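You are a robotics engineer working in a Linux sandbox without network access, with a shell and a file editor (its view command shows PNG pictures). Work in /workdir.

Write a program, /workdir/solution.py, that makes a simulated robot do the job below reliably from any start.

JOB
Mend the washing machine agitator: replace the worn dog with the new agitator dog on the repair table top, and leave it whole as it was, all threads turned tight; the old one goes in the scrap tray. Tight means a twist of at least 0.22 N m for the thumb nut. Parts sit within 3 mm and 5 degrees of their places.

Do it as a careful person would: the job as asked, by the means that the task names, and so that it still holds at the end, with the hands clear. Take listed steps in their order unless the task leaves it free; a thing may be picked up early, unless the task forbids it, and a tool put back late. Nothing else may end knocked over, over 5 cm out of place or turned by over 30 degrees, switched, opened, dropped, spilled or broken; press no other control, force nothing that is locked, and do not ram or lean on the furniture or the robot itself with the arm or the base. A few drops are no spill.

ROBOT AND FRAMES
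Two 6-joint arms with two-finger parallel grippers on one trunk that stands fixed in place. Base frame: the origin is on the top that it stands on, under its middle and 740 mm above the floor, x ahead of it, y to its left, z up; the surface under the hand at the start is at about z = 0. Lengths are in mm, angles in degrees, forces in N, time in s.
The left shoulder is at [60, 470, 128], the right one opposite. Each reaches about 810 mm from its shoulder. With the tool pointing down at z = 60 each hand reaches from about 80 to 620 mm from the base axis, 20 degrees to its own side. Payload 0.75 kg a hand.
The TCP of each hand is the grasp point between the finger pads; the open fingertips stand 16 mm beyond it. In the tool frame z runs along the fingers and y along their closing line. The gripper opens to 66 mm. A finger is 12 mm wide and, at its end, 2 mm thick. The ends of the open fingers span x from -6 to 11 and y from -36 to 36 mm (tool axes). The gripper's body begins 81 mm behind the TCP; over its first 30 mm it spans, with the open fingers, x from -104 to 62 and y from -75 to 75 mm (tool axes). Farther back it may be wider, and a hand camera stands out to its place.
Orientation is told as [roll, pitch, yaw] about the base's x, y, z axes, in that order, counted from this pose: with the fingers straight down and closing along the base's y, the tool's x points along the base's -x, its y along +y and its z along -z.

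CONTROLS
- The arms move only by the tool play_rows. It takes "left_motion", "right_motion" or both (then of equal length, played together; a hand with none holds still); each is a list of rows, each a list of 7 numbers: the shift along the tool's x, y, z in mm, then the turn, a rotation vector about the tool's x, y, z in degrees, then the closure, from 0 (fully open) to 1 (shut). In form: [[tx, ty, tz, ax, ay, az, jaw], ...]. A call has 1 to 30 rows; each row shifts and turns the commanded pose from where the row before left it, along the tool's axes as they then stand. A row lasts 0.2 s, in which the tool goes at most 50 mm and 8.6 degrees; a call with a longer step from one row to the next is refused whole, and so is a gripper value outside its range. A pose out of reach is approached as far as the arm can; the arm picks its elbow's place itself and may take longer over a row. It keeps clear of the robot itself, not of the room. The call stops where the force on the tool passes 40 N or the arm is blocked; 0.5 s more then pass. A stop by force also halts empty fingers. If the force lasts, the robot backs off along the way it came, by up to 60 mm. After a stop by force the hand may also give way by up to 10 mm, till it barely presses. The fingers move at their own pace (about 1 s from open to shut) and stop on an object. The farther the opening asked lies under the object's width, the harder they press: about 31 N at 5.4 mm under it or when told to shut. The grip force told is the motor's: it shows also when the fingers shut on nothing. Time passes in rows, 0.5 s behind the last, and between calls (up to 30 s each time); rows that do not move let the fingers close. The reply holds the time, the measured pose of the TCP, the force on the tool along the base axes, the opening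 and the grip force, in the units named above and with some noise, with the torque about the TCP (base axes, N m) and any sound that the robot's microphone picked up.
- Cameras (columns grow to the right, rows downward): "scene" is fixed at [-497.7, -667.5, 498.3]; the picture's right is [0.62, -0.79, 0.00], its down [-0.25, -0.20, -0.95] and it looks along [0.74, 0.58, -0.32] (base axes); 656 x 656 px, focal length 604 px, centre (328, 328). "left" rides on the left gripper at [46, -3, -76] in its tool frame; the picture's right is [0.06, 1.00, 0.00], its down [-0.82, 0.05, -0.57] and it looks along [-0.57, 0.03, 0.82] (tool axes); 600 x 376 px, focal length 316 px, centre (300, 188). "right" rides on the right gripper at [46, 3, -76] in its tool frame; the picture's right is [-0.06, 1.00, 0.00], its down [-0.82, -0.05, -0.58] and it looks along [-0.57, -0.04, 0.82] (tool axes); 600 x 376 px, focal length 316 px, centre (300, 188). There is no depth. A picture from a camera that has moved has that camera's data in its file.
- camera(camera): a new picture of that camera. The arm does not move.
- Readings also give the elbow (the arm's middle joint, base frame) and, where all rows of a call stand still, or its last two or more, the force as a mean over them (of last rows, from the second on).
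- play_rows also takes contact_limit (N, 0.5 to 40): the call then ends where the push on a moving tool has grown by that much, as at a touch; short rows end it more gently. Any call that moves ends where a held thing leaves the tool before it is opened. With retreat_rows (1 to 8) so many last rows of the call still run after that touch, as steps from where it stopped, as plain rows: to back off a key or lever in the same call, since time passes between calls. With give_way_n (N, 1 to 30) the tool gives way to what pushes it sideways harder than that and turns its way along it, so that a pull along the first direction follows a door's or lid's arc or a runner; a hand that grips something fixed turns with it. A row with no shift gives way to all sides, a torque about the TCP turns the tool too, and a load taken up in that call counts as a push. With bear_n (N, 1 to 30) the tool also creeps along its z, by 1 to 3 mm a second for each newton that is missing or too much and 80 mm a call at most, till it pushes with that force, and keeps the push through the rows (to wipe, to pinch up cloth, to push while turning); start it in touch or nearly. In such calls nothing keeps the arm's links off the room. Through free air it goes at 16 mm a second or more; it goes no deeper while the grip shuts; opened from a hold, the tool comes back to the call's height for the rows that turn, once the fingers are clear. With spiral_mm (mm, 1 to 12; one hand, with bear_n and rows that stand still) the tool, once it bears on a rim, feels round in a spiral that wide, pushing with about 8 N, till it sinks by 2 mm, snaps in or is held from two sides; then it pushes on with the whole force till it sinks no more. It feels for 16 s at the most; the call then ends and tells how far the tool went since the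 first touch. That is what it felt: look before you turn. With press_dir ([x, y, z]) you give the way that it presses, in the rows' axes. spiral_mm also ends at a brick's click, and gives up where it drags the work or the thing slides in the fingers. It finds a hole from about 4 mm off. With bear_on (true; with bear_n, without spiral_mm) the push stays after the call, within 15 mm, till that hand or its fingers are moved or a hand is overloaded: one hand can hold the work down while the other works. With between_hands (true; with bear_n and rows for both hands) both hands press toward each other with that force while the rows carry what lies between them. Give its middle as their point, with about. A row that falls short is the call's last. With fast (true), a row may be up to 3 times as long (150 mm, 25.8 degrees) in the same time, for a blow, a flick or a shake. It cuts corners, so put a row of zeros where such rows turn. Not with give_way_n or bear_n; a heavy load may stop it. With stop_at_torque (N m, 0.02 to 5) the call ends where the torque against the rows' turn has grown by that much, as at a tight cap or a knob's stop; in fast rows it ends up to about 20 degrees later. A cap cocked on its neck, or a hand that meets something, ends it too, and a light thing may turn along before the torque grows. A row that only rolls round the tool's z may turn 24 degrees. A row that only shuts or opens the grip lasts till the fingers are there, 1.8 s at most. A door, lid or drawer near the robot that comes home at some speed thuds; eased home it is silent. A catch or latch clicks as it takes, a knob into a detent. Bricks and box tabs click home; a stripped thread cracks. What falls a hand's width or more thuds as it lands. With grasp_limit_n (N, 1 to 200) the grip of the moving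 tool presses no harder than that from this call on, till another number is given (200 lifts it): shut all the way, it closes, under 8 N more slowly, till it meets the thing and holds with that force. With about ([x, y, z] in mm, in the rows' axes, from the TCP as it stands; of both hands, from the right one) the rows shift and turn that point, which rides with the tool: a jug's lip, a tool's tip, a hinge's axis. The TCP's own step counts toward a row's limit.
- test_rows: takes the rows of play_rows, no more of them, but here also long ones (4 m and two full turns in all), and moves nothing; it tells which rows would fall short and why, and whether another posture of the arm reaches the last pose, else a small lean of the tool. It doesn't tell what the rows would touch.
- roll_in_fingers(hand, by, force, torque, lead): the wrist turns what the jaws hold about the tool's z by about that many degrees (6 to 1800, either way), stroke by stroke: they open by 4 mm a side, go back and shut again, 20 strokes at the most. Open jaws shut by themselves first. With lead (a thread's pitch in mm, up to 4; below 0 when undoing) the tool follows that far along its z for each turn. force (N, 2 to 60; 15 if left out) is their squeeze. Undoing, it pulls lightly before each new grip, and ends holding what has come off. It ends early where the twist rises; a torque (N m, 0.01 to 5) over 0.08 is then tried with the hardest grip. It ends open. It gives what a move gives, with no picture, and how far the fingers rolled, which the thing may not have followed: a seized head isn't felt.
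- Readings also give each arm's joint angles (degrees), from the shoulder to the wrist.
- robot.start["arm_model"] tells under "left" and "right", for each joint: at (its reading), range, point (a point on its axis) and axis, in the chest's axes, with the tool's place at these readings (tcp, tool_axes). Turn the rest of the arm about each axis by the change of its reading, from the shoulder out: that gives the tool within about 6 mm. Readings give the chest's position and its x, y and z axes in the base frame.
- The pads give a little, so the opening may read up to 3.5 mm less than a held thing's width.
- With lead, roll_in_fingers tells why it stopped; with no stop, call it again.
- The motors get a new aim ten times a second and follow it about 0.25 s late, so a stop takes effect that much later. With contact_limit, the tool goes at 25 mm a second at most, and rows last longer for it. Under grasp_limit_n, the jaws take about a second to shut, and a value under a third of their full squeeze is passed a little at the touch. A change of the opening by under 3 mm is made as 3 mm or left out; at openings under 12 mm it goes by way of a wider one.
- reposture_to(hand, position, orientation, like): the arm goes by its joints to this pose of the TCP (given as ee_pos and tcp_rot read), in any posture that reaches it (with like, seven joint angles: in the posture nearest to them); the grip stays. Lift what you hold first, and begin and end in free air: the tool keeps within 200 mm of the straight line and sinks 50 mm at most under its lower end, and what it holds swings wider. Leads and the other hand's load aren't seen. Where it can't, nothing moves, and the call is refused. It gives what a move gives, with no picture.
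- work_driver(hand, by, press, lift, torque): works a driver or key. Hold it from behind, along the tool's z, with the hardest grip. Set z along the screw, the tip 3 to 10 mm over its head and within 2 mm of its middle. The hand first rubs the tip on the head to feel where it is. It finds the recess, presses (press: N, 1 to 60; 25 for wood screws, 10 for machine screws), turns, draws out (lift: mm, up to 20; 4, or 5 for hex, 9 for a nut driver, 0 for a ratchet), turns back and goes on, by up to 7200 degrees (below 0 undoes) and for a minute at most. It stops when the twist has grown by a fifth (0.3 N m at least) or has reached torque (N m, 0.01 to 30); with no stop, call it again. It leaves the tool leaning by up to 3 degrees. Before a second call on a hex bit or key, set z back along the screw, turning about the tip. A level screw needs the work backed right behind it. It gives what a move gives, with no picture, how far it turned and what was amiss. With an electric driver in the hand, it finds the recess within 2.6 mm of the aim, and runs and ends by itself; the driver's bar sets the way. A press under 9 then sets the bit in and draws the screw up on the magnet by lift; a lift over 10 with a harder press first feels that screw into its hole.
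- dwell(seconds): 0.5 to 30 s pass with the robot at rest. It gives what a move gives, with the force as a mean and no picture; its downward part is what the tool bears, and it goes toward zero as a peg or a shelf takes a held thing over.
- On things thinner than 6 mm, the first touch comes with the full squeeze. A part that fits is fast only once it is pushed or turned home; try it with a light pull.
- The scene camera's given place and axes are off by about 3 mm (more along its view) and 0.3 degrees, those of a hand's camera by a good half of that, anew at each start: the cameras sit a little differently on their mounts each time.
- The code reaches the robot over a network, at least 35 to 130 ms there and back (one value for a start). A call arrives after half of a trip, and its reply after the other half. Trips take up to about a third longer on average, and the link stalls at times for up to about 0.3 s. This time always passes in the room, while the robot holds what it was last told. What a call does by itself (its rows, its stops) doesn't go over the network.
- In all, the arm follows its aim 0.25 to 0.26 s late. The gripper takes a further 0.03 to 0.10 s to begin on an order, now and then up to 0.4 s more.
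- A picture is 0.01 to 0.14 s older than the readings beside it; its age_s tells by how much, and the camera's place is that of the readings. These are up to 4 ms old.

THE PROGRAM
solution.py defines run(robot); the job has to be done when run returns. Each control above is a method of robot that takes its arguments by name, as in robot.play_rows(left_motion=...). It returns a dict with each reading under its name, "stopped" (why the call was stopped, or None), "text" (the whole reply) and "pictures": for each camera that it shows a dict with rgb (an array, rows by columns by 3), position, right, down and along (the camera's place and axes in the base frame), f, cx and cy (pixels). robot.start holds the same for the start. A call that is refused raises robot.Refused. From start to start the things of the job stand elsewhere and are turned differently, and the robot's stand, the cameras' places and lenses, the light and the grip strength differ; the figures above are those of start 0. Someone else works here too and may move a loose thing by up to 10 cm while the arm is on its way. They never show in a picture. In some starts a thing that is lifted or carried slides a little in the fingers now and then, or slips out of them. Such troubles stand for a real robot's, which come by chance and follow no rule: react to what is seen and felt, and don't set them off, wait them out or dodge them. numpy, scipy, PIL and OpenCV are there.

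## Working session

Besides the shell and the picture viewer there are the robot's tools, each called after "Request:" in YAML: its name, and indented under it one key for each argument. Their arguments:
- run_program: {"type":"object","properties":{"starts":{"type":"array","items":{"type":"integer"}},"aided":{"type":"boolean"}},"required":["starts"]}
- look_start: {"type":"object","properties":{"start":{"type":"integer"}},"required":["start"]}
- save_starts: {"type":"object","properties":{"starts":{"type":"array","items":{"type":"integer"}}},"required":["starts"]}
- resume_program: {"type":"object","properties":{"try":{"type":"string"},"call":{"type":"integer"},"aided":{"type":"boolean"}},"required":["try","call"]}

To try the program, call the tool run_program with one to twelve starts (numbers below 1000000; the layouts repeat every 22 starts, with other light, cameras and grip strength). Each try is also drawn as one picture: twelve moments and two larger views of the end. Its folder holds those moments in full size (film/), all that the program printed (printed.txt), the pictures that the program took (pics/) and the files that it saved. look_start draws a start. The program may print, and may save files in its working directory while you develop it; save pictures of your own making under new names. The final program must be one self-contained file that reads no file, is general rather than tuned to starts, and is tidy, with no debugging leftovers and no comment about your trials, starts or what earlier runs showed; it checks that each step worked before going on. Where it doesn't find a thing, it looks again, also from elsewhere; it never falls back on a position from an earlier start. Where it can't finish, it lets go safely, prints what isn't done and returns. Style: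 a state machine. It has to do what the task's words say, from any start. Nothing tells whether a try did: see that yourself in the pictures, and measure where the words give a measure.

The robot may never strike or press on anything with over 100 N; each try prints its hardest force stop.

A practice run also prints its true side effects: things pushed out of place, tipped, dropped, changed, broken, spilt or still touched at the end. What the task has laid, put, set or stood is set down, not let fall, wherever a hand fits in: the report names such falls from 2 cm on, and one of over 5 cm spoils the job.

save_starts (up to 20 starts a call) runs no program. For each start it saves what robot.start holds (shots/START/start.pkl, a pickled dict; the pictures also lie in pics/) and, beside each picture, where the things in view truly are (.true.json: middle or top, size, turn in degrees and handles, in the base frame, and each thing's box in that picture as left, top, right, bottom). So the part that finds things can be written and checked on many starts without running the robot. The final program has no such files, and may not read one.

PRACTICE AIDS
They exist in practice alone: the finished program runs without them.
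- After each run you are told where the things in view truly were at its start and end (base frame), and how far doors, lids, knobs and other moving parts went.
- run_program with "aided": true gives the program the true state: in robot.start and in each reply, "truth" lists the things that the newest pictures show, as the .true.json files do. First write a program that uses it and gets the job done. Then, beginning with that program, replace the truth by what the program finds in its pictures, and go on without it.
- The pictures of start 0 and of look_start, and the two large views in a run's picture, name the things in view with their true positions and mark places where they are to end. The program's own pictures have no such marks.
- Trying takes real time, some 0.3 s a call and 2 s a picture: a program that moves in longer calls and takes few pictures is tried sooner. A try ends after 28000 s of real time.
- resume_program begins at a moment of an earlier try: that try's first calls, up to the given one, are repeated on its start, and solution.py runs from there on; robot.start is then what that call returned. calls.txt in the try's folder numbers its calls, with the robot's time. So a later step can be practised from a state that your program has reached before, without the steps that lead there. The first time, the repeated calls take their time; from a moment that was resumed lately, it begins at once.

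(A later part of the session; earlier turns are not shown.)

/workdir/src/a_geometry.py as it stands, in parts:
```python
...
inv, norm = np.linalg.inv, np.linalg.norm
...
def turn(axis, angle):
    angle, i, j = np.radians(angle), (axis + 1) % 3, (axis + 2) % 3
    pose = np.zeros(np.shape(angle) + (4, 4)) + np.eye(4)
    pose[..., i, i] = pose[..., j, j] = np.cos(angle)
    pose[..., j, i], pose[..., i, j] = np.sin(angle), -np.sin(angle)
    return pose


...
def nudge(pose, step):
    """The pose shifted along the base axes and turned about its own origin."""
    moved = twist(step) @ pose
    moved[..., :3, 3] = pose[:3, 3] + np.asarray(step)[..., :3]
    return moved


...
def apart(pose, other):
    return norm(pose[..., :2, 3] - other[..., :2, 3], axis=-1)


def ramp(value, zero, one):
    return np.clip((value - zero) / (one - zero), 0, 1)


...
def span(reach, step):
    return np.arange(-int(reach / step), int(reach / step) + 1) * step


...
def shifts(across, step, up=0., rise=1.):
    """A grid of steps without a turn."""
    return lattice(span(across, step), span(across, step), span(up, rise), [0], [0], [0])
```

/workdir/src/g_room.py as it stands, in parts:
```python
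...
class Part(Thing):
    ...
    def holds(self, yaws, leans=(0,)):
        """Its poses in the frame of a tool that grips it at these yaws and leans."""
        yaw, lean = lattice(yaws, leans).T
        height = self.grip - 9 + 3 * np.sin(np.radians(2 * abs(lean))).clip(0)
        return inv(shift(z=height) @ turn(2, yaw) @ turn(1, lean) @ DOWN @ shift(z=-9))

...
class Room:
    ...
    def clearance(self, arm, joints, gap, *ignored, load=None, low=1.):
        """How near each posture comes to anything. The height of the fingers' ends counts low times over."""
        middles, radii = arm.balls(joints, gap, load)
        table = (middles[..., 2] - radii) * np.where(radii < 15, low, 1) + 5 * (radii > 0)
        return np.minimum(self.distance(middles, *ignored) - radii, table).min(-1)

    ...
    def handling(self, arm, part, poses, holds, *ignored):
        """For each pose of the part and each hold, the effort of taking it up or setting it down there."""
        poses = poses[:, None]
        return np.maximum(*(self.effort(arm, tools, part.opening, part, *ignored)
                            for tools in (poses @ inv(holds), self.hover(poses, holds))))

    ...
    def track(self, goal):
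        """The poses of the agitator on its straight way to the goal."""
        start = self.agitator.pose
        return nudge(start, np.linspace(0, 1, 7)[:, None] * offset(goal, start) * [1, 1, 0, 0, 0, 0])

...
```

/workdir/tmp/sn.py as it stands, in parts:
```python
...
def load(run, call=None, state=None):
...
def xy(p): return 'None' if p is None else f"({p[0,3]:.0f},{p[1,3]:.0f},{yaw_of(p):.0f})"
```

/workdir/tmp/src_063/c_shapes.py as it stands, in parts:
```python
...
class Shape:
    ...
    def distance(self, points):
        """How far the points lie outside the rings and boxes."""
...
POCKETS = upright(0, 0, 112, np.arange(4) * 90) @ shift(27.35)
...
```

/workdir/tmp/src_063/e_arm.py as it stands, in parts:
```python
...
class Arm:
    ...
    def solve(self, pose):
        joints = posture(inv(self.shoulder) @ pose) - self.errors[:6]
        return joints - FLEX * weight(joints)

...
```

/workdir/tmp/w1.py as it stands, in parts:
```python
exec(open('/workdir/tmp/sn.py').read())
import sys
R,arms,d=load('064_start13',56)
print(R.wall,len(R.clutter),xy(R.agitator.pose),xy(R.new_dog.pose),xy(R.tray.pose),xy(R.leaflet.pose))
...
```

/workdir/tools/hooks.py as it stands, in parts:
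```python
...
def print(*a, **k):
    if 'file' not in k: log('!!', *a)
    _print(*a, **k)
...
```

```bash
cd /workdir && cat > tmp/w2.py <<'EOF'
exec(open('/workdir/tmp/sn.py').read())
import sys
R,arms,d=load('064_start13',56)
self=R
print(R.wall,len(R.clutter),xy(R.agitator.pose),xy(R.new_dog.pose),xy(R.tray.pose),xy(R.leaflet.pose))
home, options = self.agitator.pose, []
for arm in arms:
    poses = nudge(home, shifts(280, 10))
    poses = poses[self.distance(poses[:, :3, 3], self.agitator) > self.agitator.radius + 16]
    print(arm.side,len(poses))
    effort = self.handling(arm, self.sleeve, poses @ self.sleeve.seat, self.sleeve.holds(span(120, 120)),
                           self.agitator).min(1) + apart(poses, home) / 70 + (apart(poses, home) > 0)
    poses, effort = poses[effort < np.inf], effort[effort < np.inf]
    print(len(poses))
    pockets = turn(2, np.arange(0, 360, 30)) @ POCKETS[0] @ inv(self.worn_dog.seated_holds[0])
    joints = arm.solve(poses[:, None] @ pockets)
    leeway = arm.leeway(joints * [1, 1, 1, 1, 1, 0]).min(1)
    room = self.clearance(arm, joints, self.nut.opening, self.agitator).min(1)
    effort += 4 * ramp(leeway, 8, 0) ** 2 + 6 * ramp(room, 45, 10) ** 2
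    options += [(effort[i], arm, poses[i]) for i in np.flatnonzero((leeway > 1) & (room > 10))]
    for p,l,r,e in zip(poses,leeway,room,effort):
        if l>-3 and r>0 and arm.side=='right': print(arm.side,xy(p),round(l,1),round(r,1),round(e,1),(self.distance(self.track(p)[:, :3, 3], self.agitator) - self.agitator.radius).round())
print(len(options))
EOF
python3 tmp/w2.py | head -80; grep -h "workplace" runs/*_start13/out.txt runs/*_start35/out.txt runs/*_start101/out.txt runs/*_start211/out.txt 2>/dev/null | cut -c1-200; cat src/a_geometry.py src/b_kinematics.py src/c_shapes.py
```

```text
630.0 1154 (139,-220,-0) (235,-421,-167) (256,29,116) (404,-428,-89)
left 371
0
right 371
21
right (159,-260,-0) -1.9 124.5 7.0 [47. 42. 37. 32. 27. 22. 17.]
right (159,-250,-0) -2.6 128.0 7.2 [47. 43. 40. 36. 33. 29. 26.]
right (169,-260,-0) 0.4 122.2 6.2 [47. 42. 38. 33. 29. 25. 21.]
right (169,-250,-0) -0.4 122.0 6.7 [47. 44. 41. 38. 35. 30. 25.]
right (169,-240,-0) -1.2 121.8 6.9 [47. 45. 44. 40. 35. 30. 25.]
right (169,-230,-0) -1.9 121.6 7.1 [47. 47. 44. 39. 35. 30. 25.]
right (169,-220,-0) -2.5 121.4 7.3 [47. 49. 44. 39. 34. 29. 24.]
right (179,-200,-0) -1.9 113.6 7.5 [47. 48. 41. 35. 28. 22. 16.]
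right (179,-190,-0) -2.5 115.3 7.8 [47. 48. 41. 35. 29. 24. 18.]
0
[56 t150 r279]  workplace  -> right (174.3,-268.7,0.0|-0.0,0.0) sleeve(215.0,-600.0,0.0|-120.0,0.0) retainer(365.0,-100.0,0.0|-0.0,0.0) nut(265.0,-125.0,0.0|-0.0,0.0) cup(465.0,-75.0,0.0|-120.0,0.0)
[56 t150 r257]  workplace  -> right (178.3,-270.2,0.0|-0.0,0.0) sleeve(215.0,-600.0,0.0|-120.0,0.0) retainer(340.0,-125.0,0.0|-0.0,0.0) nut(440.0,-100.0,0.0|-0.0,0.0) cup(390.0,-25.0,0.0|-120.0,0.0)
[56 t151 r214]  workplace  -> right (177.6,-269.6,0.0|-0.0,0.0) worn dogNone sleeve(215.0,-600.0,0.0|-120.0,0.0) retainer(365.0,-100.0,0.0|-0.0,0.0) nut(265.0,-125.0,0.0|-0.0,0.0) cup(465.0,-75.0,0.0|
[54 t148 r270]  workplace  -> right (168.0,-258.3,0.0|-0.0,0.0) sleeve(215.0,-600.0,0.0|-120.0,0.0) retainer(365.0,-100.0,0.0|-0.0,0.0) nut(265.0,-125.0,0.0|-0.0,0.0) cup(465.0,-75.0,0.0|180.0,0.0)
[56 t146 r243]  workplace  -> right (176.8,-269.6,0.0|-0.0,0.0) worn dogNone sleeve(215.0,-600.0,0.0|-120.0,0.0) retainer(365.0,-100.0,0.0|-0.0,0.0) nut(265.0,-125.0,0.0|-0.0,0.0) cup(465.0,-75.0,0.0|
"""Replace the worn dog of a washing machine agitator.

The arms calibrate themselves on the agitator, slide it to where a hand can work straight down on it, take it
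apart, change the dog, put it together and slide it back. Lengths are in mm and angles in degrees.
"""
import collections
import contextlib
import copy
import enum
import functools
import itertools
import re

import cv2
import numpy as np
from scipy.optimize import least_squares
from scipy.spatial import cKDTree
from scipy.spatial.transform import Rotation

inv, norm = np.linalg.inv, np.linalg.norm


class Failure(Exception):
    """The job cannot go on."""


class Blocked(Failure):
    """An arm cannot get where it is to go."""


class Lost(Failure):
    """A thing is not where it should be."""

    def __init__(self, thing, trouble):
        super().__init__(f'the {thing.name} {trouble}')
        self.thing = thing


# ---------------------------------------------------------------- poses (4 x 4 matrices, or stacks of them)

def shift(x=0., y=0., z=0.):
    place = np.stack(np.broadcast_arrays(x, y, z), -1)
    pose = np.zeros(place.shape[:-1] + (4, 4)) + np.eye(4)
    pose[..., :3, 3] = place
    return pose


def turn(axis, angle):
    angle, i, j = np.radians(angle), (axis + 1) % 3, (axis + 2) % 3
    pose = np.zeros(np.shape(angle) + (4, 4)) + np.eye(4)
    pose[..., i, i] = pose[..., j, j] = np.cos(angle)
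    pose[..., j, i], pose[..., i, j] = np.sin(angle), -np.sin(angle)
    return pose


def twist(step):
    """The pose made of a shift and a rotation vector."""
    step = np.array(step, float)
    pose = shift(step[..., 0], step[..., 1], step[..., 2])
    pose[..., :3, :3] = Rotation.from_rotvec(step[..., 3:], degrees=True).as_matrix()
    return pose


def untwist(pose):
    return np.concatenate([pose[..., :3, 3], Rotation.from_matrix(pose[..., :3, :3]).as_rotvec(degrees=True)], -1)


def nudge(pose, step):
    """The pose shifted along the base axes and turned about its own origin."""
    moved = twist(step) @ pose
    moved[..., :3, 3] = pose[:3, 3] + np.asarray(step)[..., :3]
    return moved


def offset(pose, origin):
    """The step that nudges origin onto pose."""
    return np.concatenate([(pose - origin)[..., :3, 3], untwist(pose @ inv(origin))[..., 3:]], -1)


def carry(pose, points):
    return np.asarray(points) @ np.swapaxes(pose[..., :3, :3], -1, -2) + pose[..., None, :3, 3]


def upright(x, y, z=0., yaw=0.):
    return shift(x, y, z) @ turn(2, yaw)


def yaw_of(pose):
    return np.degrees(np.arctan2(-pose[..., 0, 1], pose[..., 1, 1]))


def tilt_of(pose):
    return np.degrees(np.arccos(np.clip(pose[..., 2, 2], -1, 1)))


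def aloft(pose):
    """Whether a part in that pose is too high to rest on the table."""
    return pose[..., 2, 3] > 90 - 45 * pose[..., 2, 2].clip(0)


def lies(pose):
    """Whether a thing in that pose has fallen over, leans, or has come to rest on top of something."""
    return (tilt_of(pose) > 10) | aloft(pose)


def settled(pose):
    """The pose of a thing at rest: unless it lies, it stands straight."""
    return pose if lies(pose) else upright(*pose[:3, 3], yaw_of(pose))


def apart(pose, other):
    return norm(pose[..., :2, 3] - other[..., :2, 3], axis=-1)


def ramp(value, zero, one):
    return np.clip((value - zero) / (one - zero), 0, 1)


def lattice(*axes):
    """All combinations of the values on the axes, one to a row."""
    return np.stack(np.meshgrid(*axes, indexing='ij'), -1).reshape(-1, len(axes)).astype(float)


def span(reach, step):
    return np.arange(-int(reach / step), int(reach / step) + 1) * step


def spread(rows, count):
    """At most count of the rows, evenly picked."""
    return rows[np.linspace(0, len(rows) - 1, min(len(rows), count)).astype(int)]


def shifts(across, step, up=0., rise=1.):
    """A grid of steps without a turn."""
    return lattice(span(across, step), span(across, step), span(up, rise), [0], [0], [0])
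# ---------------------------------------------------------------- arm kinematics, counted from the shoulder

UPPER_ARM, FOREARM, HAND = np.array([59.5, 0, 300]), 300., 199.7
DOWN = np.diag([-1., 1, -1, 1])


def links(joints):
    """The poses of elbow, wrist and tool."""
    q = np.moveaxis(np.asarray(joints), -1, 0)
    elbow = turn(2, q[0]) @ turn(1, q[1]) @ shift(*UPPER_ARM) @ turn(1, q[2])
    wrist = elbow @ shift(z=FOREARM) @ turn(2, q[3]) @ turn(1, q[4])
    return elbow, wrist, wrist @ turn(2, q[5]) @ shift(z=HAND)


def posture(tool):
    """The joint angles, elbow up, for a pose of the tool; not a number where it is out of reach."""
    wrist = tool[..., :3, 3] - HAND * tool[..., :3, 2]
    upper, reach = norm(UPPER_ARM), norm(wrist, axis=-1)
    slope = np.arctan2(np.hypot(wrist[..., 0], wrist[..., 1]), wrist[..., 2])
    with np.errstate(invalid='ignore'):
        at_shoulder = np.arccos((upper ** 2 + reach ** 2 - FOREARM ** 2) / (2 * upper * reach))
        at_wrist = np.arccos((FOREARM ** 2 + reach ** 2 - upper ** 2) / (2 * FOREARM * reach))
    q1 = np.arctan2(wrist[..., 1], wrist[..., 0])
    q2 = slope - at_shoulder - np.arctan2(UPPER_ARM[0], UPPER_ARM[2])
    rest = turn(1, -np.degrees(slope + at_wrist)) @ turn(2, -np.degrees(q1)) @ tool
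    q4 = np.arctan2(rest[..., 1, 2], rest[..., 0, 2])
    q5 = np.arccos(np.clip(rest[..., 2, 2], -1, 1))
    q6 = np.arctan2(rest[..., 2, 1], -rest[..., 2, 0])
    return np.degrees(np.stack([q1, q2, slope + at_wrist - q2, q4, q5, q6], -1))


def weight(joints):
    """The torque (N m) of the arm's own weight on each joint."""
    elbow, wrist, tool = links(joints)
    at_elbow, at_wrist = elbow[..., :3, 3], wrist[..., :3, 3]
    hand = 0.7 * ((tool @ [-8, 0, -105, 1])[..., :3] - at_wrist) + 5.64 * wrist[..., :3, 2]
    forearm = hand + 1.32 * (at_wrist - at_elbow)
    loads = [(elbow, 1, forearm + 2.14 * at_elbow), (elbow, 1, forearm), (elbow, 2, hand), (wrist, 1, hand),
             (tool, 2, hand)]
    torques = [9.81e-3 * np.cross(lever, link[..., :3, axis])[..., 2] for link, axis, lever in loads]
    return np.stack([np.zeros_like(torques[0]), *torques], -1)


# ---------------------------------------------------------------- shapes of the parts

WOOD, PALE, SLATE, BLUE, RED, YELLOW, BROWN, STEEL = range(8)


class Shape:
    """What a camera sees of a thing: points on its edges (with their directions), points on its skin (with their
    colours), and the rings (inner and outer radius, bottom, top) and boxes that hide what lies behind them."""

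    def __init__(self, edges=(), skin=(), rings=(), boxes=()):
        self.edges, self.skin = np.reshape(edges, (-1, 6)), np.reshape(skin, (-1, 4))
        self.rings, self.boxes = np.reshape(rings, (-1, 4)), list(boxes)

    def __add__(self, other):
        return Shape(np.r_[self.edges, other.edges], np.r_[self.skin, other.skin], np.r_[self.rings, other.rings],
                     self.boxes + other.boxes)

    def at(self, pose):
        """The shape moved within its assembly; rings stay on the axis."""
        edges = np.c_[carry(pose, self.edges[:, :3]), self.edges[:, 3:] @ pose[:3, :3].T]
        return Shape(edges, np.c_[carry(pose, self.skin[:, :3]), self.skin[:, 3]],
                     self.rings + np.array([0, 0, 1, 1]) * pose[2, 3],
                     [(inward @ inv(pose), low, high) for inward, low, high in self.boxes])

    def hides(self, points, eye, skin=0.5):
        ray = eye - points + 1e-6
        hidden = np.zeros(len(points), bool)
        nearest = -(points[:, :2] * ray[:, :2]).sum(1) / (ray[:, :2] ** 2).sum(1)

        def radius(t):
            return norm(points[:, :2] + t[:, None] * ray[:, :2], axis=1)

        for inner, outer, bottom, top in self.rings:
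            enter, leave = np.sort(np.clip(([[bottom + skin], [top - skin]] - points[:, 2]) / ray[:, 2], 0, 1), 0)
            hidden |= ((leave > enter) & (radius(np.clip(nearest, enter, leave)) < outer - skin)
                       & (np.maximum(radius(enter), radius(leave)) > inner + skin))
        for inward, low, high in self.boxes:
            ends = (np.array([low + skin, high - skin])[:, None] - carry(inward, points)) / (ray @ inward[:3, :3].T)
            hidden |= ends.max(0).min(1).clip(None, 1) > ends.min(0).max(1).clip(0)
        return hidden

    def distance(self, points):
        """How far the points lie outside the rings and boxes."""
        radius, z = np.hypot(points[..., 0], points[..., 1]), points[..., 2]
        gaps = [np.stack([radius - outer, z - top, bottom - 10 - z]) for _, outer, bottom, top in self.rings]
        for inward, low, high in self.boxes:
            inside = carry(inward, points)
            gaps.append(np.moveaxis(np.maximum(low - inside, inside - high), -1, 0))
        return np.min([norm(gap.clip(0), axis=0) + gap.max(0).clip(None, 0) for gap in gaps], 0)

    def outline(self, eye):
        """The edges, with the lines along which the eye grazes the round sides."""
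        edges, bearing = [self.edges], np.arctan2(eye[1], eye[0])
        for _, radius, bottom, top in self.rings:
            if top - bottom > 10 and norm(eye[:2]) > 1.2 * radius:
                for angle in bearing + np.array([-1, 1]) * np.arccos(radius / norm(eye[:2])):
                    x, y = radius * np.cos(angle), radius * np.sin(angle)
                    edges.append(lines((x, y, bottom), (x, y, top), step=3).edges)
        return np.vstack(edges)


def circle(radius, z, step=2.5):
    angle = np.linspace(0, 2 * np.pi, int(np.clip(2 * np.pi * radius / step, 16, 160)), endpoint=False)
    cos, sin = np.cos(angle), np.sin(angle)
    return np.c_[radius * cos, radius * sin, z + 0 * cos, -sin, cos, 0 * cos]


def lines(*corners, step=1.5):
    edges = []
    for start, end in zip(np.array(corners[:-1], float), np.array(corners[1:], float)):
        length = norm(end - start)
        count = int(np.clip(round(length / step), 1, 20))
        edges += [[*(start + (end - start) * (i + 0.5) / count), *(end - start) / length] for i in range(count)]
    return Shape(edges)


def painted(tone, points):
    return Shape(skin=np.c_[points[:, :3], np.full(len(points), tone)])


def lathe(tone, rings, circles):
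    """A round part: its solid rings, and the circles (radius, height) that show as edges."""
    skin = []
    for inner, outer, bottom, top in rings:
        rim = min(2., (outer - inner) / 2)
        skin += [circle(radius, top, 12) for radius in (inner + rim, outer - rim)]
        skin += [circle(outer, z, 12) for z in np.arange(bottom + 3, top - 2, 12)]
    return Shape(np.vstack([circle(*c) for c in circles]), rings=rings) + painted(tone, np.vstack(skin))


def block(x, y, bottom, top):
    """A solid box between the bounds on x and y."""
    return Shape(boxes=[(np.eye(4), np.array([x[0], y[0], bottom]), np.array([x[1], y[1], top]))])


def frame(x, y, z):
    """The edges of a level rectangle."""
    return lines(*[(x[i], y[j], z) for i, j in ((0, 0), (1, 0), (1, 1), (0, 1), (0, 0))])


def dog(tone, tooth):
    """Its three teeth point along x."""
    teeth = [corner for y in (-9, -3, 3) for corner in ((5.7, y), (5.7 + tooth, y + 5))]
    skin = lattice(np.linspace(-6.9, 5.6, 5), np.linspace(-8.9, 8.9, 6), np.linspace(1, 21.9, 6))
    return sum([lines(*[(x, y, 22) for x, y in [(-7, -9), *teeth, (5.7, 9), (-7, 9), (-7, -9)]]),
                frame((-7, 5.7), (-9, 9), 0), block((5.7, 4.7 + tooth), (-9, 9), 7.5, 9.5),
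                *[lines((x, y, 7.5), (x, y, 22), step=2.5) for x, y in teeth[1:]],
                *[lines((-7, y, 0), (-7, y, 22), step=2.5) for y in (-9, 9)]],
               block((-7, 5.7), (-9, 9), 0, 22) + painted(tone, skin))


def fourfold(shape):
    return sum((shape.at(turn(2, angle)) for angle in (90, 180, 270)), shape)


CUP = lathe(BLUE, [(38, 42, 0, 51.5), (0, 38, 20, 41.4), (0, 15.2, 41.4, 70), (0, 12, 70, 73)],
            [(42, 51.4), (38, 51.8), (15.2, 69.9), (12.1, 73), (15.2, 41.4), (42, 0)])
NUT = lathe(RED, [(4.1, 16.5, 3, 18), (4.1, 8.8, 0, 3)],
            [(16.5, 17.7), (4.1, 17.8), (16.5, 3), (8.8, 3), (8.8, 0), (4.1, 0)])
RETAINER = lathe(SLATE, [(4.4, 45, 0, 5.2), (32.9, 37.1, 5.2, 12), (4.4, 20.1, 5.2, 20)],
                 [(45, 5.2), (32.9, 12.7), (37.1, 11.2), (20.1, 20), (4.35, 20)])
SLEEVE = lathe(PALE, [(15.8, 24, 81, 96), (15.8, 45, 70, 80.5), (41, 45, 0, 70)],
               [(24, 96), (15.8, 96), (43, 81.6), (45, 79.3), (45, 0)])
NEW_DOG, WORN_DOG = dog(YELLOW, 4.3), dog(BROWN, 1.3)
BASE = lathe(PALE, [(0, 110, 0, 6), (0, 47, 6, 55), (40, 48, 55, 60), (0, 40.4, 60, 107)],
             [(110, 6), (110, 0), (48, 60), (48, 55)])
STUD = Shape(rings=[(0, 5.5, 112, 156), (0, 4, 156, 189), (0, 3, 189, 210)])
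DISC = lathe(SLATE, [(0, 38.4, 107, 112)], [(38.4, 112)])
POCKET = (lines((8, -9.9, 5.7), (-8, -9.9, 5.7), (-8, 9.9, 5.7), (8, 9.9, 5.7))
          + lines((8, -12.6, 5.7), (-10.7, -12.6, 5.7), (-10.7, 12.6, 5.7), (8, 12.6, 5.7))
          + frame((8, 10.4), (-10, 10), 4))
POCKETS = upright(0, 0, 112, np.arange(4) * 90) @ shift(27.35)
CARRIER = sum((NEW_DOG.at(pocket) for pocket in POCKETS[1:]), DISC + STUD + fourfold(POCKET.at(POCKETS[0])))
TRAY = (frame((-64.7, 64.7), (-49.7, 49.7), 21) + frame((-62, 62), (-47, 47), 21.5) + block((-58, 58), (-43, 43), 0, 3)
        + painted(STEEL, lattice(span(48, 12), span(33, 11), [4]))
        + painted(WOOD, np.vstack([lattice(span(60, 20), [-75, 75], [0]), lattice([-90, 90], span(40, 20), [0])])))
BOARD = (frame((-210, 210), (0, 295), 0) + block((-210, 210), (0, 295), -60, 0)
         + painted(PALE, lattice(span(195, 39), np.linspace(12, 280, 8), [0])))
LEAFLET = (BOARD.at(shift(y=-96) @ turn(0, 64))
           + painted(WOOD, lattice(span(200, 40), [-112, -135], [0]))
           + painted(WOOD, lattice([-260, -230, 230, 260], [-90, -60, -30], [0])))
FIXTURES = [(Shape(rings=[(0, 48, 0, 75)]) + block((-22, 22), (-22, 22), 0, 900).at(shift(z=70) @ turn(1, -17)),
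             shift()), *[(Shape(rings=[(0, 105, 0, 25), (0, 70, 0, 90)]), shift(60, y)) for y in (-470, 470)]]
```

```bash
cd /workdir && cat src/d_vision.py src/e_arm.py src/f_calibration.py
```

```text
# ---------------------------------------------------------------- finding shapes in pictures

class Fit(collections.namedtuple('Fit', 'pose edges colour information', defaults=(None, 0., -1., None))):
    """With the share of the edges that were found, the colours' agreement, and the information on the pose."""

    @property
    def good(self):
        return self.edges > 0.4 and self.edges + max(self.colour, -0.2) > 0.6

    @property
    def merit(self):
        return self.edges + self.colour / 4


# How well a pixel suits each tone, from its warmth, redness and lightness beyond those of the table top.
TONES = {
    WOOD: lambda warm, red, light: ramp(warm, -0.26, -0.02) * ramp(warm, 0.45, 0.3) * ramp(red, 0.22, 0.14),
    PALE: lambda warm, red, light: ramp(warm, -0.02, -0.26) * ramp(warm, -0.65, -0.45) * ramp(light, -1.1, -0.7),
    SLATE: lambda warm, red, light: ramp(warm, -0.25, -0.4) * ramp(warm, -1.2, -0.9) * ramp(light, 0.1, -0.15),
    BLUE: lambda warm, red, light: ramp(warm, -0.45, -0.7),
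    RED: lambda warm, red, light: ramp(red - 0.6 * warm, 0.1, 0.22) * ramp(red, 0.08, 0.2),
    YELLOW: lambda warm, red, light: ramp(warm - 2.5 * red, 0.2, 0.38) * ramp(warm, 0.05, 0.22),
    BROWN: lambda warm, red, light: ramp(red, -0.1, 0.16) * ramp(red, 0.6, 0.45) * ramp(light, -0.1, -0.35),
    STEEL: lambda warm, red, light: ramp(warm, -0.02, -0.26) * ramp(warm, -0.7, -0.5) + ramp(red, 0.15, 0.3)}


def glaring(hues):
    """From 0 to 1, how near both red and green are to the end of their range."""
    return ramp(hues[..., 1].clip(None, 0) + hues[..., 2], 5.51, 5.55)


class View:
    """A picture from a hand's camera. Its pose follows the arm's calibration."""

    def __init__(self, arm, picture):
        self.arm, self.rgb, self.gap = arm, picture['rgb'], arm.gap
        self.focal, self.centre = picture['f'], np.array([picture['cx'], picture['cy']]) - 0.5
        self.joints = posture(inv(arm.shoulder) @ camera_pose(picture) @ inv(arm.mount))
        self.place()
        burnt = cv2.erode(cv2.blur(self.rgb.min(2), (3, 3)), np.ones((3, 3))) > 244  # such white shows nothing
        self.inside = np.pad(np.float32(~burnt[4:-4, 4:-4]), 4)
        covered = np.zeros(self.rgb.shape[:2], np.uint8)
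        for side in (1, -1):
            corners = self.pixels((FINGER + [0, arm.gap / 2, 0]) * [1, side, 1], self.tool)
            cv2.fillConvexPoly(covered, cv2.convexHull(corners.astype(np.int32)), 1)
        self.clear = self.inside * (1 - cv2.dilate(covered, np.ones((7, 7))))

    def place(self):
        self.tool = self.arm.tool(self.joints)
        self.pose = self.tool @ self.arm.eye

    def pixels(self, points, pose=np.eye(4)):
        seen = carry(inv(self.pose) @ pose, points)
        return seen[..., :2] / np.maximum(seen[..., 2:], 1) * self.focal + self.centre

    @staticmethod
    def sample(image, pixels, method=cv2.INTER_LINEAR):
        pixels = np.clip(pixels, -9, 2000).astype(np.float32)
        return cv2.remap(image, pixels[..., 0], pixels[..., 1], method)

    def eye(self, pose):
        return (inv(pose) @ self.pose)[:3, 3]

    def grain(self, shape, pose):
        """The length of a pixel at the shape."""
        return norm(self.eye(pose) - shape.skin[:, :3].mean(0)) / self.focal

    @functools.lru_cache(2)
    def hues(self):
        red, green, blue = np.moveaxis(np.log(cv2.GaussianBlur(self.rgb.astype(np.float32), (0, 0), 1) + 6), -1, 0)
        return np.stack([red - blue, red - green, green], -1)

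    @functools.lru_cache(8)
    def tone(self, tone):
        """From -1 to 1, how well each pixel suits the tone; 0 where it is covered, or dark and dull. In glare a pixel
        is warmer than it seems, or tells nothing if it is nearly white."""
        warm, red, light = np.moveaxis(self.hues() - self.arm.wood, -1, 0)
        glare, white = glaring(self.hues()), ramp(self.hues()[..., 0], 0.13, 0.07)
        known = np.maximum(ramp(light, -1.45, -1.05), ramp(abs(warm + 0.3), 0.35, 0.55)) * (1 - glare * white)
        warm = warm - glare * warm.clip(None, 0)
        return (2 * np.minimum(TONES[tone](warm, red, light), 1) - 1) * known * self.clear

    @functools.lru_cache(4)
    def slopes(self, blur):
        """The products of the picture's slopes across and down."""
        if blur:
            return cv2.GaussianBlur(self.slopes(0), (0, 0), blur)
        level = cv2.GaussianBlur(np.sqrt(self.rgb.astype(np.float32) + 4) * 16, (0, 0), 0.7)
        level = 0.55 * level + 0.45 * level.mean(2, keepdims=True)
        across, down = (cv2.Scharr(level, -1, *order) / 32 for order in ((1, 0), (0, 1)))
        return np.stack([(across * across).mean(2), (across * down).mean(2), (down * down).mean(2)], -1)

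    def contrast(self, pixels, normals, blur=0):
        """How steeply the picture changes along the normals, from 0 to 1."""
        method = cv2.INTER_LINEAR if blur else cv2.INTER_CUBIC
        xx, xy, yy = np.moveaxis(self.sample(self.slopes(blur), pixels, method), -1, 0)
        x, y = normals[..., 0], normals[..., 1]
        slope = np.sqrt(np.maximum(xx * x * x + 2 * xy * x * y + yy * y * y, 0))
        return slope / (slope + 4 * (1 + blur) ** 0.5)

    def open_to(self, points, pose, blockers):
        """Which of the points no other shape hides."""
        seen = np.ones(len(points), bool)
        for shape, place in blockers:
            seen &= ~shape.hides(carry(inv(place) @ pose, points), self.eye(place), -0.5)
        return seen

    def edges(self, shape, pose, blockers=(), covered_too=False):
        """The points of the edges in view, and the edges' normals in the picture."""
        eye = self.eye(pose)
        edges = shape.outline(eye)
        pixels = self.pixels(edges[:, :3], pose)
        along = self.pixels(edges[:, :3] + edges[:, 3:], pose) - pixels
        seen = self.open_to(edges[:, :3], pose, blockers) & ~shape.hides(edges[:, :3], eye)
        between_fingers = abs(carry(inv(self.tool) @ pose, edges[:, :3])[:, 1]) < self.gap / 2 + 1.5
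        seen &= covered_too | (self.sample(self.clear + self.inside, pixels[None])[0] > 1.9 - between_fingers)
        normals = along[:, ::-1] * [1, -1] / (norm(along, axis=1, keepdims=True) + 1e-9)
        return edges[seen, :3], normals[seen]

    def colour(self, shape, poses, like=None, blockers=(), mask=1):
        """For each pose, from -1 to 1, how well the skin's colours agree; what cannot be seen counts 0.
        Only that skin counts which faces the camera at the pose like."""
        skin, total = shape.skin, np.zeros(len(poses))
        if like is not None:
            skin = skin[~shape.hides(skin[:, :3], self.eye(like)) & self.open_to(skin[:, :3], like, blockers)]
        tones, counts = np.unique(skin[:, 3], return_counts=True)
        for tone, share in zip(tones, counts ** 0.5 / sum(counts ** 0.5)):
            points = spread(skin[skin[:, 3] == tone, :3], 1 + int(120 * share))
            for first in range(0, len(poses), 4000):
                part = slice(first, first + 4000)
                total[part] += share * self.sample(self.tone(tone) * mask, self.pixels(points, poses[part])).mean(1)
        return total

    def scores(self, shape, poses, like, blur, blockers=()):
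        """For each pose, how well edges and colours agree with the picture."""
        points, normals = (spread(rows, 240) for rows in self.edges(shape, like, blockers, covered_too=True))
        score = 0.15 * self.colour(shape, poses, like, blockers)
        for first in range(0, len(poses) if len(points) else 0, 4000):
            part = slice(first, first + 4000)
            pixels = self.pixels(points, poses[part])
            clear = self.sample(self.clear, pixels)
            score[part] += ((self.contrast(pixels, normals, blur) - 0.2) * clear).sum(1) / np.sqrt(
                len(points) * np.maximum(clear.sum(1), 1))
        return score

    def search(self, shape, pose, steps, blur, blockers=(), yaws=(0,)):
        """The best of the poses that the turns and the steps lead to; the least turn if in doubt."""
        starts = nudge(pose, np.outer(yaws, np.eye(6)[5]))
        scores = np.array([self.scores(shape, nudge(start, steps), start, blur, blockers) - abs(yaw) / 3000
                           for start, yaw in zip(starts, yaws)])
        start, step = np.unravel_index(scores.argmax(), scores.shape)
        return nudge(starts[start], steps[step])

    def measure(self, pixels, normals, window):
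        """How far along each normal the nearest clear edge lies, and its merit (0 where there is none)."""
        walk = span(window + 1, 0.5)
        profile = self.contrast(pixels[:, None] + normals[:, None] * walk[:, None], normals[:, None])
        before, here, after, walk = profile[:, :-2], profile[:, 1:-1], profile[:, 2:], walk[1:-1]
        merit = here * ((here >= before) & (here > after) & (here > 0.22)) * np.exp(-(walk / window) ** 2 / 2)
        peak = np.arange(len(pixels)), merit.argmax(1)
        bend = np.minimum(before - 2 * here + after, -1e-6)[peak]
        return walk[peak[1]] + np.clip((before - after)[peak] / bend / 4, -0.5, 0.5), merit[peak]

    def refine(self, shape, pose, expected, slack, blockers=(), windows=(3, 2.5, 2, 1.5, 1.5), axes=np.eye(4)):
        """Draws the edges onto the picture's. slack is how far, along and about the axes, the pose may lie from the
        expected one."""
        prior = np.kron(np.eye(2), axes[:3, :3]) / slack
        prior = prior @ prior.T
        for window in windows:
            points, normals = self.edges(shape, pose, blockers)
            if len(points) < 25:
                return Fit()
            pixels = self.pixels(points, pose)
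            miss, merit = self.measure(pixels, normals, window)
            rates = ((self.pixels(points, nudge(pose, np.eye(6) * 0.01)) - pixels) * normals).sum(2).T / 0.01
            step = np.zeros(6)
            for _ in range(4):
                trust = merit / (1 + ((miss - rates @ step) / (window / 3)) ** 2) * 400 / max(len(points), 100)
                information = rates.T @ (rates * trust[:, None])
                step = np.linalg.solve(information + prior, rates.T @ (trust * miss) - prior @ offset(pose, expected))
            pose = nudge(pose, step)
        found = np.mean((merit > 0) & (abs(miss - rates @ step) < 0.9))
        return Fit(pose, found, self.colour(shape, pose[None], pose, blockers)[0], information)

    def find(self, shape, pose, reach, twirl, blockers):
        """Fits a shape that rests within reach of the pose, turned by twirl at most. Seen from the side, it may also
        be higher or lower than it should; fallen over, it may slope as well."""
        grain, height, eye = self.grain(shape, pose), pose[2, 3], (self.pose - pose)[:3, 3]
        step, sideways = max(reach / 6, 2 * grain), ramp(eye[2] / norm(eye), 0.6, 0.4)
        steps, slope = shifts(reach, step, 12 * sideways, step), 0.2 + lies(pose) * np.ptp(shape.skin[:, 2]) / 20
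        pose = self.search(shape, pose, steps, step / grain / 2, blockers, span(twirl, 7.5))
        while step > 1.5 * grain:
            step, twirl = step / 2, min(twirl, 4)
            pose = self.search(shape, pose, shifts(3 * step, step, 2, 2), step / grain / 2, blockers, span(twirl, 2))
        expected = shift(z=height - pose[2, 3]) @ pose
        return self.refine(shape, pose, expected, (10, 10, 0.8 + slope + 5 * sideways, slope, slope, 0.02 + twirl),
                           blockers)

    def backed(self, table):
        """Which pixels have the table behind them."""
        rows, columns = np.indices(self.clear.shape)
        rays = np.dstack([(np.dstack([columns, rows]) - self.centre) / self.focal, 0 * rows + 1]) @ self.pose[:3, :3].T
        ends = self.pose[:3, 3] - rays * self.pose[2, 3] / np.minimum(rays[..., 2:], -1e-6)
        return ((ends > table.min(0) - 10) & (ends < table.max(0) + 10)).all(-1)

    def shows(self, points, blockers):
        """Which of the points lie in the picture, with nothing in front of them."""
        return self.open_to(points, shift(), blockers) & (self.sample(self.clear, self.pixels(points)[None])[0] > 0.9)
# ---------------------------------------------------------------- one arm

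SAG = np.array([0, -0.145, -0.12, -0.85, -0.1, 0])  # degrees for each N m that the motors give way
FLEX = np.array([0, 0, 0, -0.3, -0.28, -3.0])  # degrees for each N m that the links bend beyond the readings
FRICTION, FRICTION_BY_LOAD = np.array([0.3, 0.02, 0.4, 0.12, 0.07, 0.29]), np.array([0, 0.088, 0, 0, 0, 0])
LOWEST, HIGHEST = np.array([-60, -60, 22, -100, 15, -172]), np.array([75, 68, 165, 100, 123, 172])
FINGER = np.array([(6.5, 0, 17), (-5, 0, 17), (6.5, 2.5, 17), (-17, 0, -55), (25, 25, -56), (-17, 60, -55),
                   (22, 60, -58)])
FINGER_BALLS = np.array([(0, 0, 10, 6), (0, 3, -8, 12), (0, 7, -30, 20), (0, 12, -55, 27)])
HAND_BALLS = np.array([(0, -55, -85, 27), (0, 0, -85, 27), (0, 55, -85, 27), (52, 0, -84, 26), (-80, 0, -115, 32),
                       (-45, 0, -120, 28), (0, 0, -140, 40), (0, 0, -200, 50)])
WIDEST = 66.
HOUSING = 162.  # how far the palm keeps from the axis of the shoulder's housing
LIGHT_PULL = 10.  # N, as read: more than the joints' friction, too little to lift the agitator


def camera_pose(picture):
    pose = shift(*picture['position'])
    axes = np.transpose([picture[axis] for axis in ('right', 'down', 'along')])
    pose[:3, :3] = Rotation.from_matrix(axes).as_matrix()
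    return pose


class Arm:
    """Moves the true tool, as far as the calibration knows it, in spite of soft joints and friction."""

    def __init__(self, robot, side):
        self.robot, self.side, self.sign = robot, side, 1 if side == 'left' else -1
        self.shoulder = shift(60, 470 * self.sign, 128)
        self.errors = np.zeros(12)  # of the six joints' zeros, and of the camera's seat
        self.load = self.hold = None  # the thing in the fingers, and its pose in the tool's frame
        self.closure = 0.
        self.wood = None  # the hues of the table top in this hand's camera
        self.sound = None  # the last one that this arm's moves have made
        self.shunned = []  # the postures in which it was blocked
        self.note(robot.start)
        self.resume()
        self.mount = inv(self.shoulder @ links(self.joints)[2]) @ camera_pose(robot.start['pictures'][side])

    def note(self, reply):
        roll, pitch, yaw = reply[self.side + '_tcp_rot']
        reading = upright(*reply[self.side + '_ee_pos'], yaw) @ turn(1, pitch) @ turn(0, roll) @ DOWN
        self.joints = posture(inv(self.shoulder) @ reading)
        self.gap, self.lift = reply[self.side + '_finger_gap'], reply[self.side + '_force'][2]
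        self.torque = reply[self.side + '_torque'][2]
        self.sound = [self.sound, *re.findall(r'heard: (?:\w+, )*(\w+)', reply['text'])][-1]

    def resume(self):
        """Takes the command up again from where the arm stands."""
        self.command = links(self.joints + SAG * weight(self.joints))[2]
        self.trim, self.bias = np.zeros(6), np.zeros(6)

    def tool(self, joints):
        return self.shoulder @ links(joints + self.errors[:6] + FLEX * weight(joints))[2]

    @property
    def pose(self):
        return self.tool(self.joints)

    @property
    def eye(self):
        return twist(self.errors[6:]) @ self.mount

    def solve(self, pose):
        joints = posture(inv(self.shoulder) @ pose) - self.errors[:6]
        return joints - FLEX * weight(joints)

    def leeway(self, joints):
        """How far the joints are from their nearest limit, or the palm from the shoulder's housing; below 0 where the
        arm cannot go. A leaning hand needs more room."""
        inward, tool = joints * [-self.sign, 1, 1, 1, 1, 1], links(joints)[2]
        palm = np.maximum((tool @ [0, 0, -80, 1])[..., :3] + [0, 0, 30], [-np.inf, -np.inf, 0])
        beside = (norm(palm, axis=-1) - HOUSING - 35 * norm(tool[..., :2, 2], axis=-1)) / 3
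        return np.nan_to_num(np.minimum(np.minimum(inward - LOWEST, HIGHEST - inward).min(-1), beside), nan=-99)

    def send(self, commands, **options):
        """Plays the commanded poses; tells whether a stop that was asked for ended them."""
        poses, stop = [self.command], None
        for command in commands:
            step = untwist(inv(poses[-1]) @ command)
            count = int(max(norm(step[:3]) / 48, norm(step[3:]) / (8.2 if norm(step[3:5]) > 1e-5 else 23))) + 1
            poses += list(poses[-1] @ twist(np.linspace(0, 1, count + 1)[1:, None] * step))
        for first in range(0, len(poses) - 1, 30):
            leg = np.array(poses[first:first + 31])
            rows = [[*step.round(4).tolist(), self.closure] for step in untwist(inv(leg[:-1]) @ leg[1:])]
            reply = self.robot.play_rows(**{self.side + '_motion': rows}, **options)
            self.command = leg[-1]
            self.note(reply)
            stop = reply['stopped'] or ('out of reach' if 'out of reach' in reply['text'] else None)
            if stop:
                self.resume()
                break
        if self.load and self.gap < self.load.width - 6:
            raise Lost(self.load, 'has left the fingers')
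        if stop and not options:
            self.shunned.append(self.joints)
            raise Blocked(f'the {self.side} arm was stopped: {stop}')
        return bool(stop)

    def follow(self, path, touching=False):
        """Runs through the postures, leading each joint by its friction. In free air it learns from the miss."""
        last, way, ways = self.joints, np.zeros(6), []
        for joints in path:
            moved = abs(joints - last) > 0.03
            way, last = np.where(moved, np.sign(joints - last), way), np.where(moved, joints, last)
            ways.append(way)
        torques, sweep = weight(path), abs(path[-1] - self.joints)
        self.trim = self.bias + (self.trim - self.bias) * np.exp(-sweep / 1.5)
        rest = path + SAG * torques + self.trim
        commands = rest + np.array(ways) * (FRICTION + FRICTION_BY_LOAD * abs(torques))
        if touching:
            self.send(links(commands)[2])
            return
        self.send(links(np.vstack([commands, commands[-1], commands[-1], rest[-1]]))[2])
        self.trim = self.trim - np.clip(self.joints - path[-1], -2, 2) * np.where(way != 0, 0.8, 0.5)
        self.bias = self.bias + (self.trim - self.bias) * 0.3 * (sweep > 1)

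    def line(self, start, goal, step=25.):
        move, spin = goal[:3, 3] - start[:3, 3], untwist(inv(start) @ goal) * [0, 0, 0, 1, 1, 1]
        count = int(max(norm(move) / step, norm(spin) / 6)) + 1
        share = np.arange(1, count + 1)[:, None] / count
        return self.solve(shift(*(move * share).T) @ start @ twist(spin * share))

    def arc(self, start, goal):
        """The postures of a move by the joints."""
        ends = self.solve(np.array([start, goal]))
        if np.isnan(ends).any():
            return ends
        fine = np.linspace(*ends, 30)
        tools = self.tool(fine)
        steps = untwist(inv(tools[:-1]) @ tools[1:])
        count = int(29 * max(norm(steps[:, :3], axis=1).max() / 35, norm(steps[:, 3:], axis=1).max() / 7)) + 1
        return np.linspace(*ends, count + 1)[1:]

    def go(self, goal, step=25., touching=False):
        path = self.line(self.pose, goal, step)
        if self.leeway(path).min() < min(-1., self.leeway(self.joints) - 0.5):
            raise Blocked(f'the {self.side} arm cannot reach far enough')
        self.follow(path, touching)

    def rise(self, height, step=25.):
        self.go(shift(z=height) @ self.pose, step)

    def settle(self, goal, within=0.8, tries=5):
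        """Creeps onto the goal, with as few joints as will do."""
        scale = np.array([within, within, 1, 0.6, 0.6, 0.7])
        for _ in range(tries):
            miss = offset(self.pose, goal) / scale
            if max(norm(miss[:2]), *abs(miss)) < 1:
                return
            rates = np.array([offset(tool, goal) / scale - miss for tool in self.tool(self.joints + np.eye(6) / 10)]).T
            for used in ([3, 4], [3, 4, 5], [1, 3, 4], [2, 3, 4], [0, 3, 4, 5], [1, 2, 3, 4], range(6)):
                change = np.zeros(6)
                change[used] = -np.linalg.lstsq(rates[:, used], miss, rcond=None)[0]
                if abs(miss + rates @ change).max() < 0.8:
                    break
            self.follow((self.joints + change / 10)[None])

    def lower(self, goal, step, slant=np.array([0, 0, 1])):
        """Goes down to the goal, step by step till something bears; tells how far above it that was."""
        drop = self.pose[2, 3] - goal[2, 3]
        for height in np.linspace(drop, 0, int(abs(drop) / step) + 2)[1:]:
            self.follow(self.solve(shift(*height * slant) @ goal)[None], touching=True)
            before, drop = drop, self.pose[2, 3] - goal[2, 3]
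            lagging = drop - height > 2.8 and before - drop < 0.3 * step
            if self.lift > (6 if lagging else 16):
                break
        return drop

    def pull(self, force):
        """Pulls up step by step, with that force at most; tells whether the hand came along with nothing heavy
        hanging on it, and else goes back."""
        start = self.pose
        for height in range(3, 22, 3):
            self.follow(self.solve(shift(z=height) @ start)[None], touching=True)
            if self.lift < -force:
                break
            if self.lift > -LIGHT_PULL and self.pose[2, 3] > start[2, 3] + 5:
                return True
        self.go(start, 2, touching=True)
        return False

    def relax(self):
        self.follow(self.joints[None], touching=True)

    def spin(self, angle, advance=0., step=20., **options):
        """Turns the tool about its own axis, clockwise from above, and moves it on like a screw."""
        share = np.linspace(0, 1, int(abs(angle) / step) + 2)[1:]
        return self.send(self.command @ shift(z=advance * share) @ turn(2, angle * share), **options)

    def grip(self, gap):
        self.closure = float(np.clip(1 - gap / WIDEST, 0, 1))
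        if gap:
            self.load = None
        self.send(self.command[None])

    def balls(self, joints, gap, load=None):
        """The middles and radii of balls that cover the forearm, the hand and its load."""
        elbow, _, tool = (self.shoulder @ link for link in links(joints + self.errors[:6]))
        fingers = [(FINGER_BALLS + [0, gap / 2, 0, 0]) * [1, side, 1, 1] for side in (1, -1)]
        hand = np.vstack([*fingers, HAND_BALLS])
        if load:
            hand = np.vstack([hand, np.c_[carry(self.hold, load.hull), np.zeros(len(load.hull))]])
        middles = np.concatenate([carry(tool, hand[:, :3]), carry(elbow, lattice([0], [0], [0, 80, 160, 240]))], -2)
        return middles, np.r_[hand[:, 3], np.full(4, 42)]

    def look(self):
        return View(self, self.robot.camera(camera=self.side)['pictures'][self.side])
# ---------------------------------------------------------------- calibration

Sighting = collections.namedtuple('Sighting', 'arm joints seen stand weight')
LIKELY_ERRORS = np.array([1, 1, 1, 3, 1.5, 2.5, 1.5, 1.5, 3, 0.2, 0.2, 0.2])


class Calibration:
    """Learns the errors of joints and cameras from pictures of the agitator, which stands upright on the table."""

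    def __init__(self, arms):
        self.arms = arms
        self.stands, self.sightings = [], []

    def add(self, view, shape):
        """Takes in a picture of the shape at its latest stand; tells whether it showed the shape well."""
        view.place()
        stand, slack = self.stands[-1], (80, 80, 40, 5, 5, 1)
        if len(view.edges(shape, stand)[0]) < 250:
            return False
        far = stand
        for across, up, tilts, blur in ((span(80, 10), span(25, 25), span(6, 6), 5),
                                        (span(14, 7), span(24, 12), span(6, 3), 3),
                                        (span(6, 3), span(10, 5), span(3, 1.5), 1.5)):
            steps = lattice(across, across, up, tilts, tilts, [0])
            steps[:, :3] += np.cross([0, 0, 150], np.radians(steps[:, 3:]))
            far = view.search(shape, far, steps, blur)
        near = view.search(shape, stand, shifts(6, 1.5, 6, 2), 1)
        fit = max((view.refine(shape, guess, stand, slack, windows=(5, 4, 3, 3, 2, 1.5, 1.5))
                   for guess in (far, near)), key=lambda fit: fit.edges)
        if fit.edges < 0.58 or not fit.good:
            return False
        blur = 0.3 + 0.4 * view.grain(shape, stand)
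        doubt = inv(fit.information[:5, :5] + np.eye(5) / 900) * 4 + np.diag([blur, blur, blur, 0.15, 0.15]) ** 2
        self.sightings.append(Sighting(view.arm, view.joints, inv(view.pose) @ fit.pose, len(self.stands) - 1,
                                       np.linalg.cholesky(inv(doubt)).T))
        self.solve()
        return True

    def misses(self, unknowns):
        stands, misses = unknowns[24:].reshape(-1, 2), []
        for arm, errors in zip(self.arms, unknowns[:24].reshape(2, 12)):
            arm.errors = errors
            misses.append(errors / LIKELY_ERRORS)
            own = [sighting[1:] for sighting in self.sightings if sighting.arm is arm]
            if own:
                joints, seen, stand, weights = map(np.array, zip(*own))
                poses = arm.tool(joints) @ arm.eye @ seen
                miss = np.c_[poses[:, :2, 3] - stands[stand], poses[:, 2, 3], np.degrees(poses[:, 1::-1, 2]) * [-1, 1]]
                misses.append((weights @ miss[..., None]).ravel())
        return np.concatenate(misses)

    def solve(self):
        unknowns = np.concatenate([arm.errors for arm in self.arms] + [stand[:2, 3] for stand in self.stands])
        for loss in ('soft_l1', 'cauchy'):
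            unknowns = least_squares(self.misses, unknowns, loss=loss, f_scale=2.5, max_nfev=25).x
        self.misses(unknowns)
        self.stands = [upright(*place) for place in unknowns[24:].reshape(-1, 2)]
```

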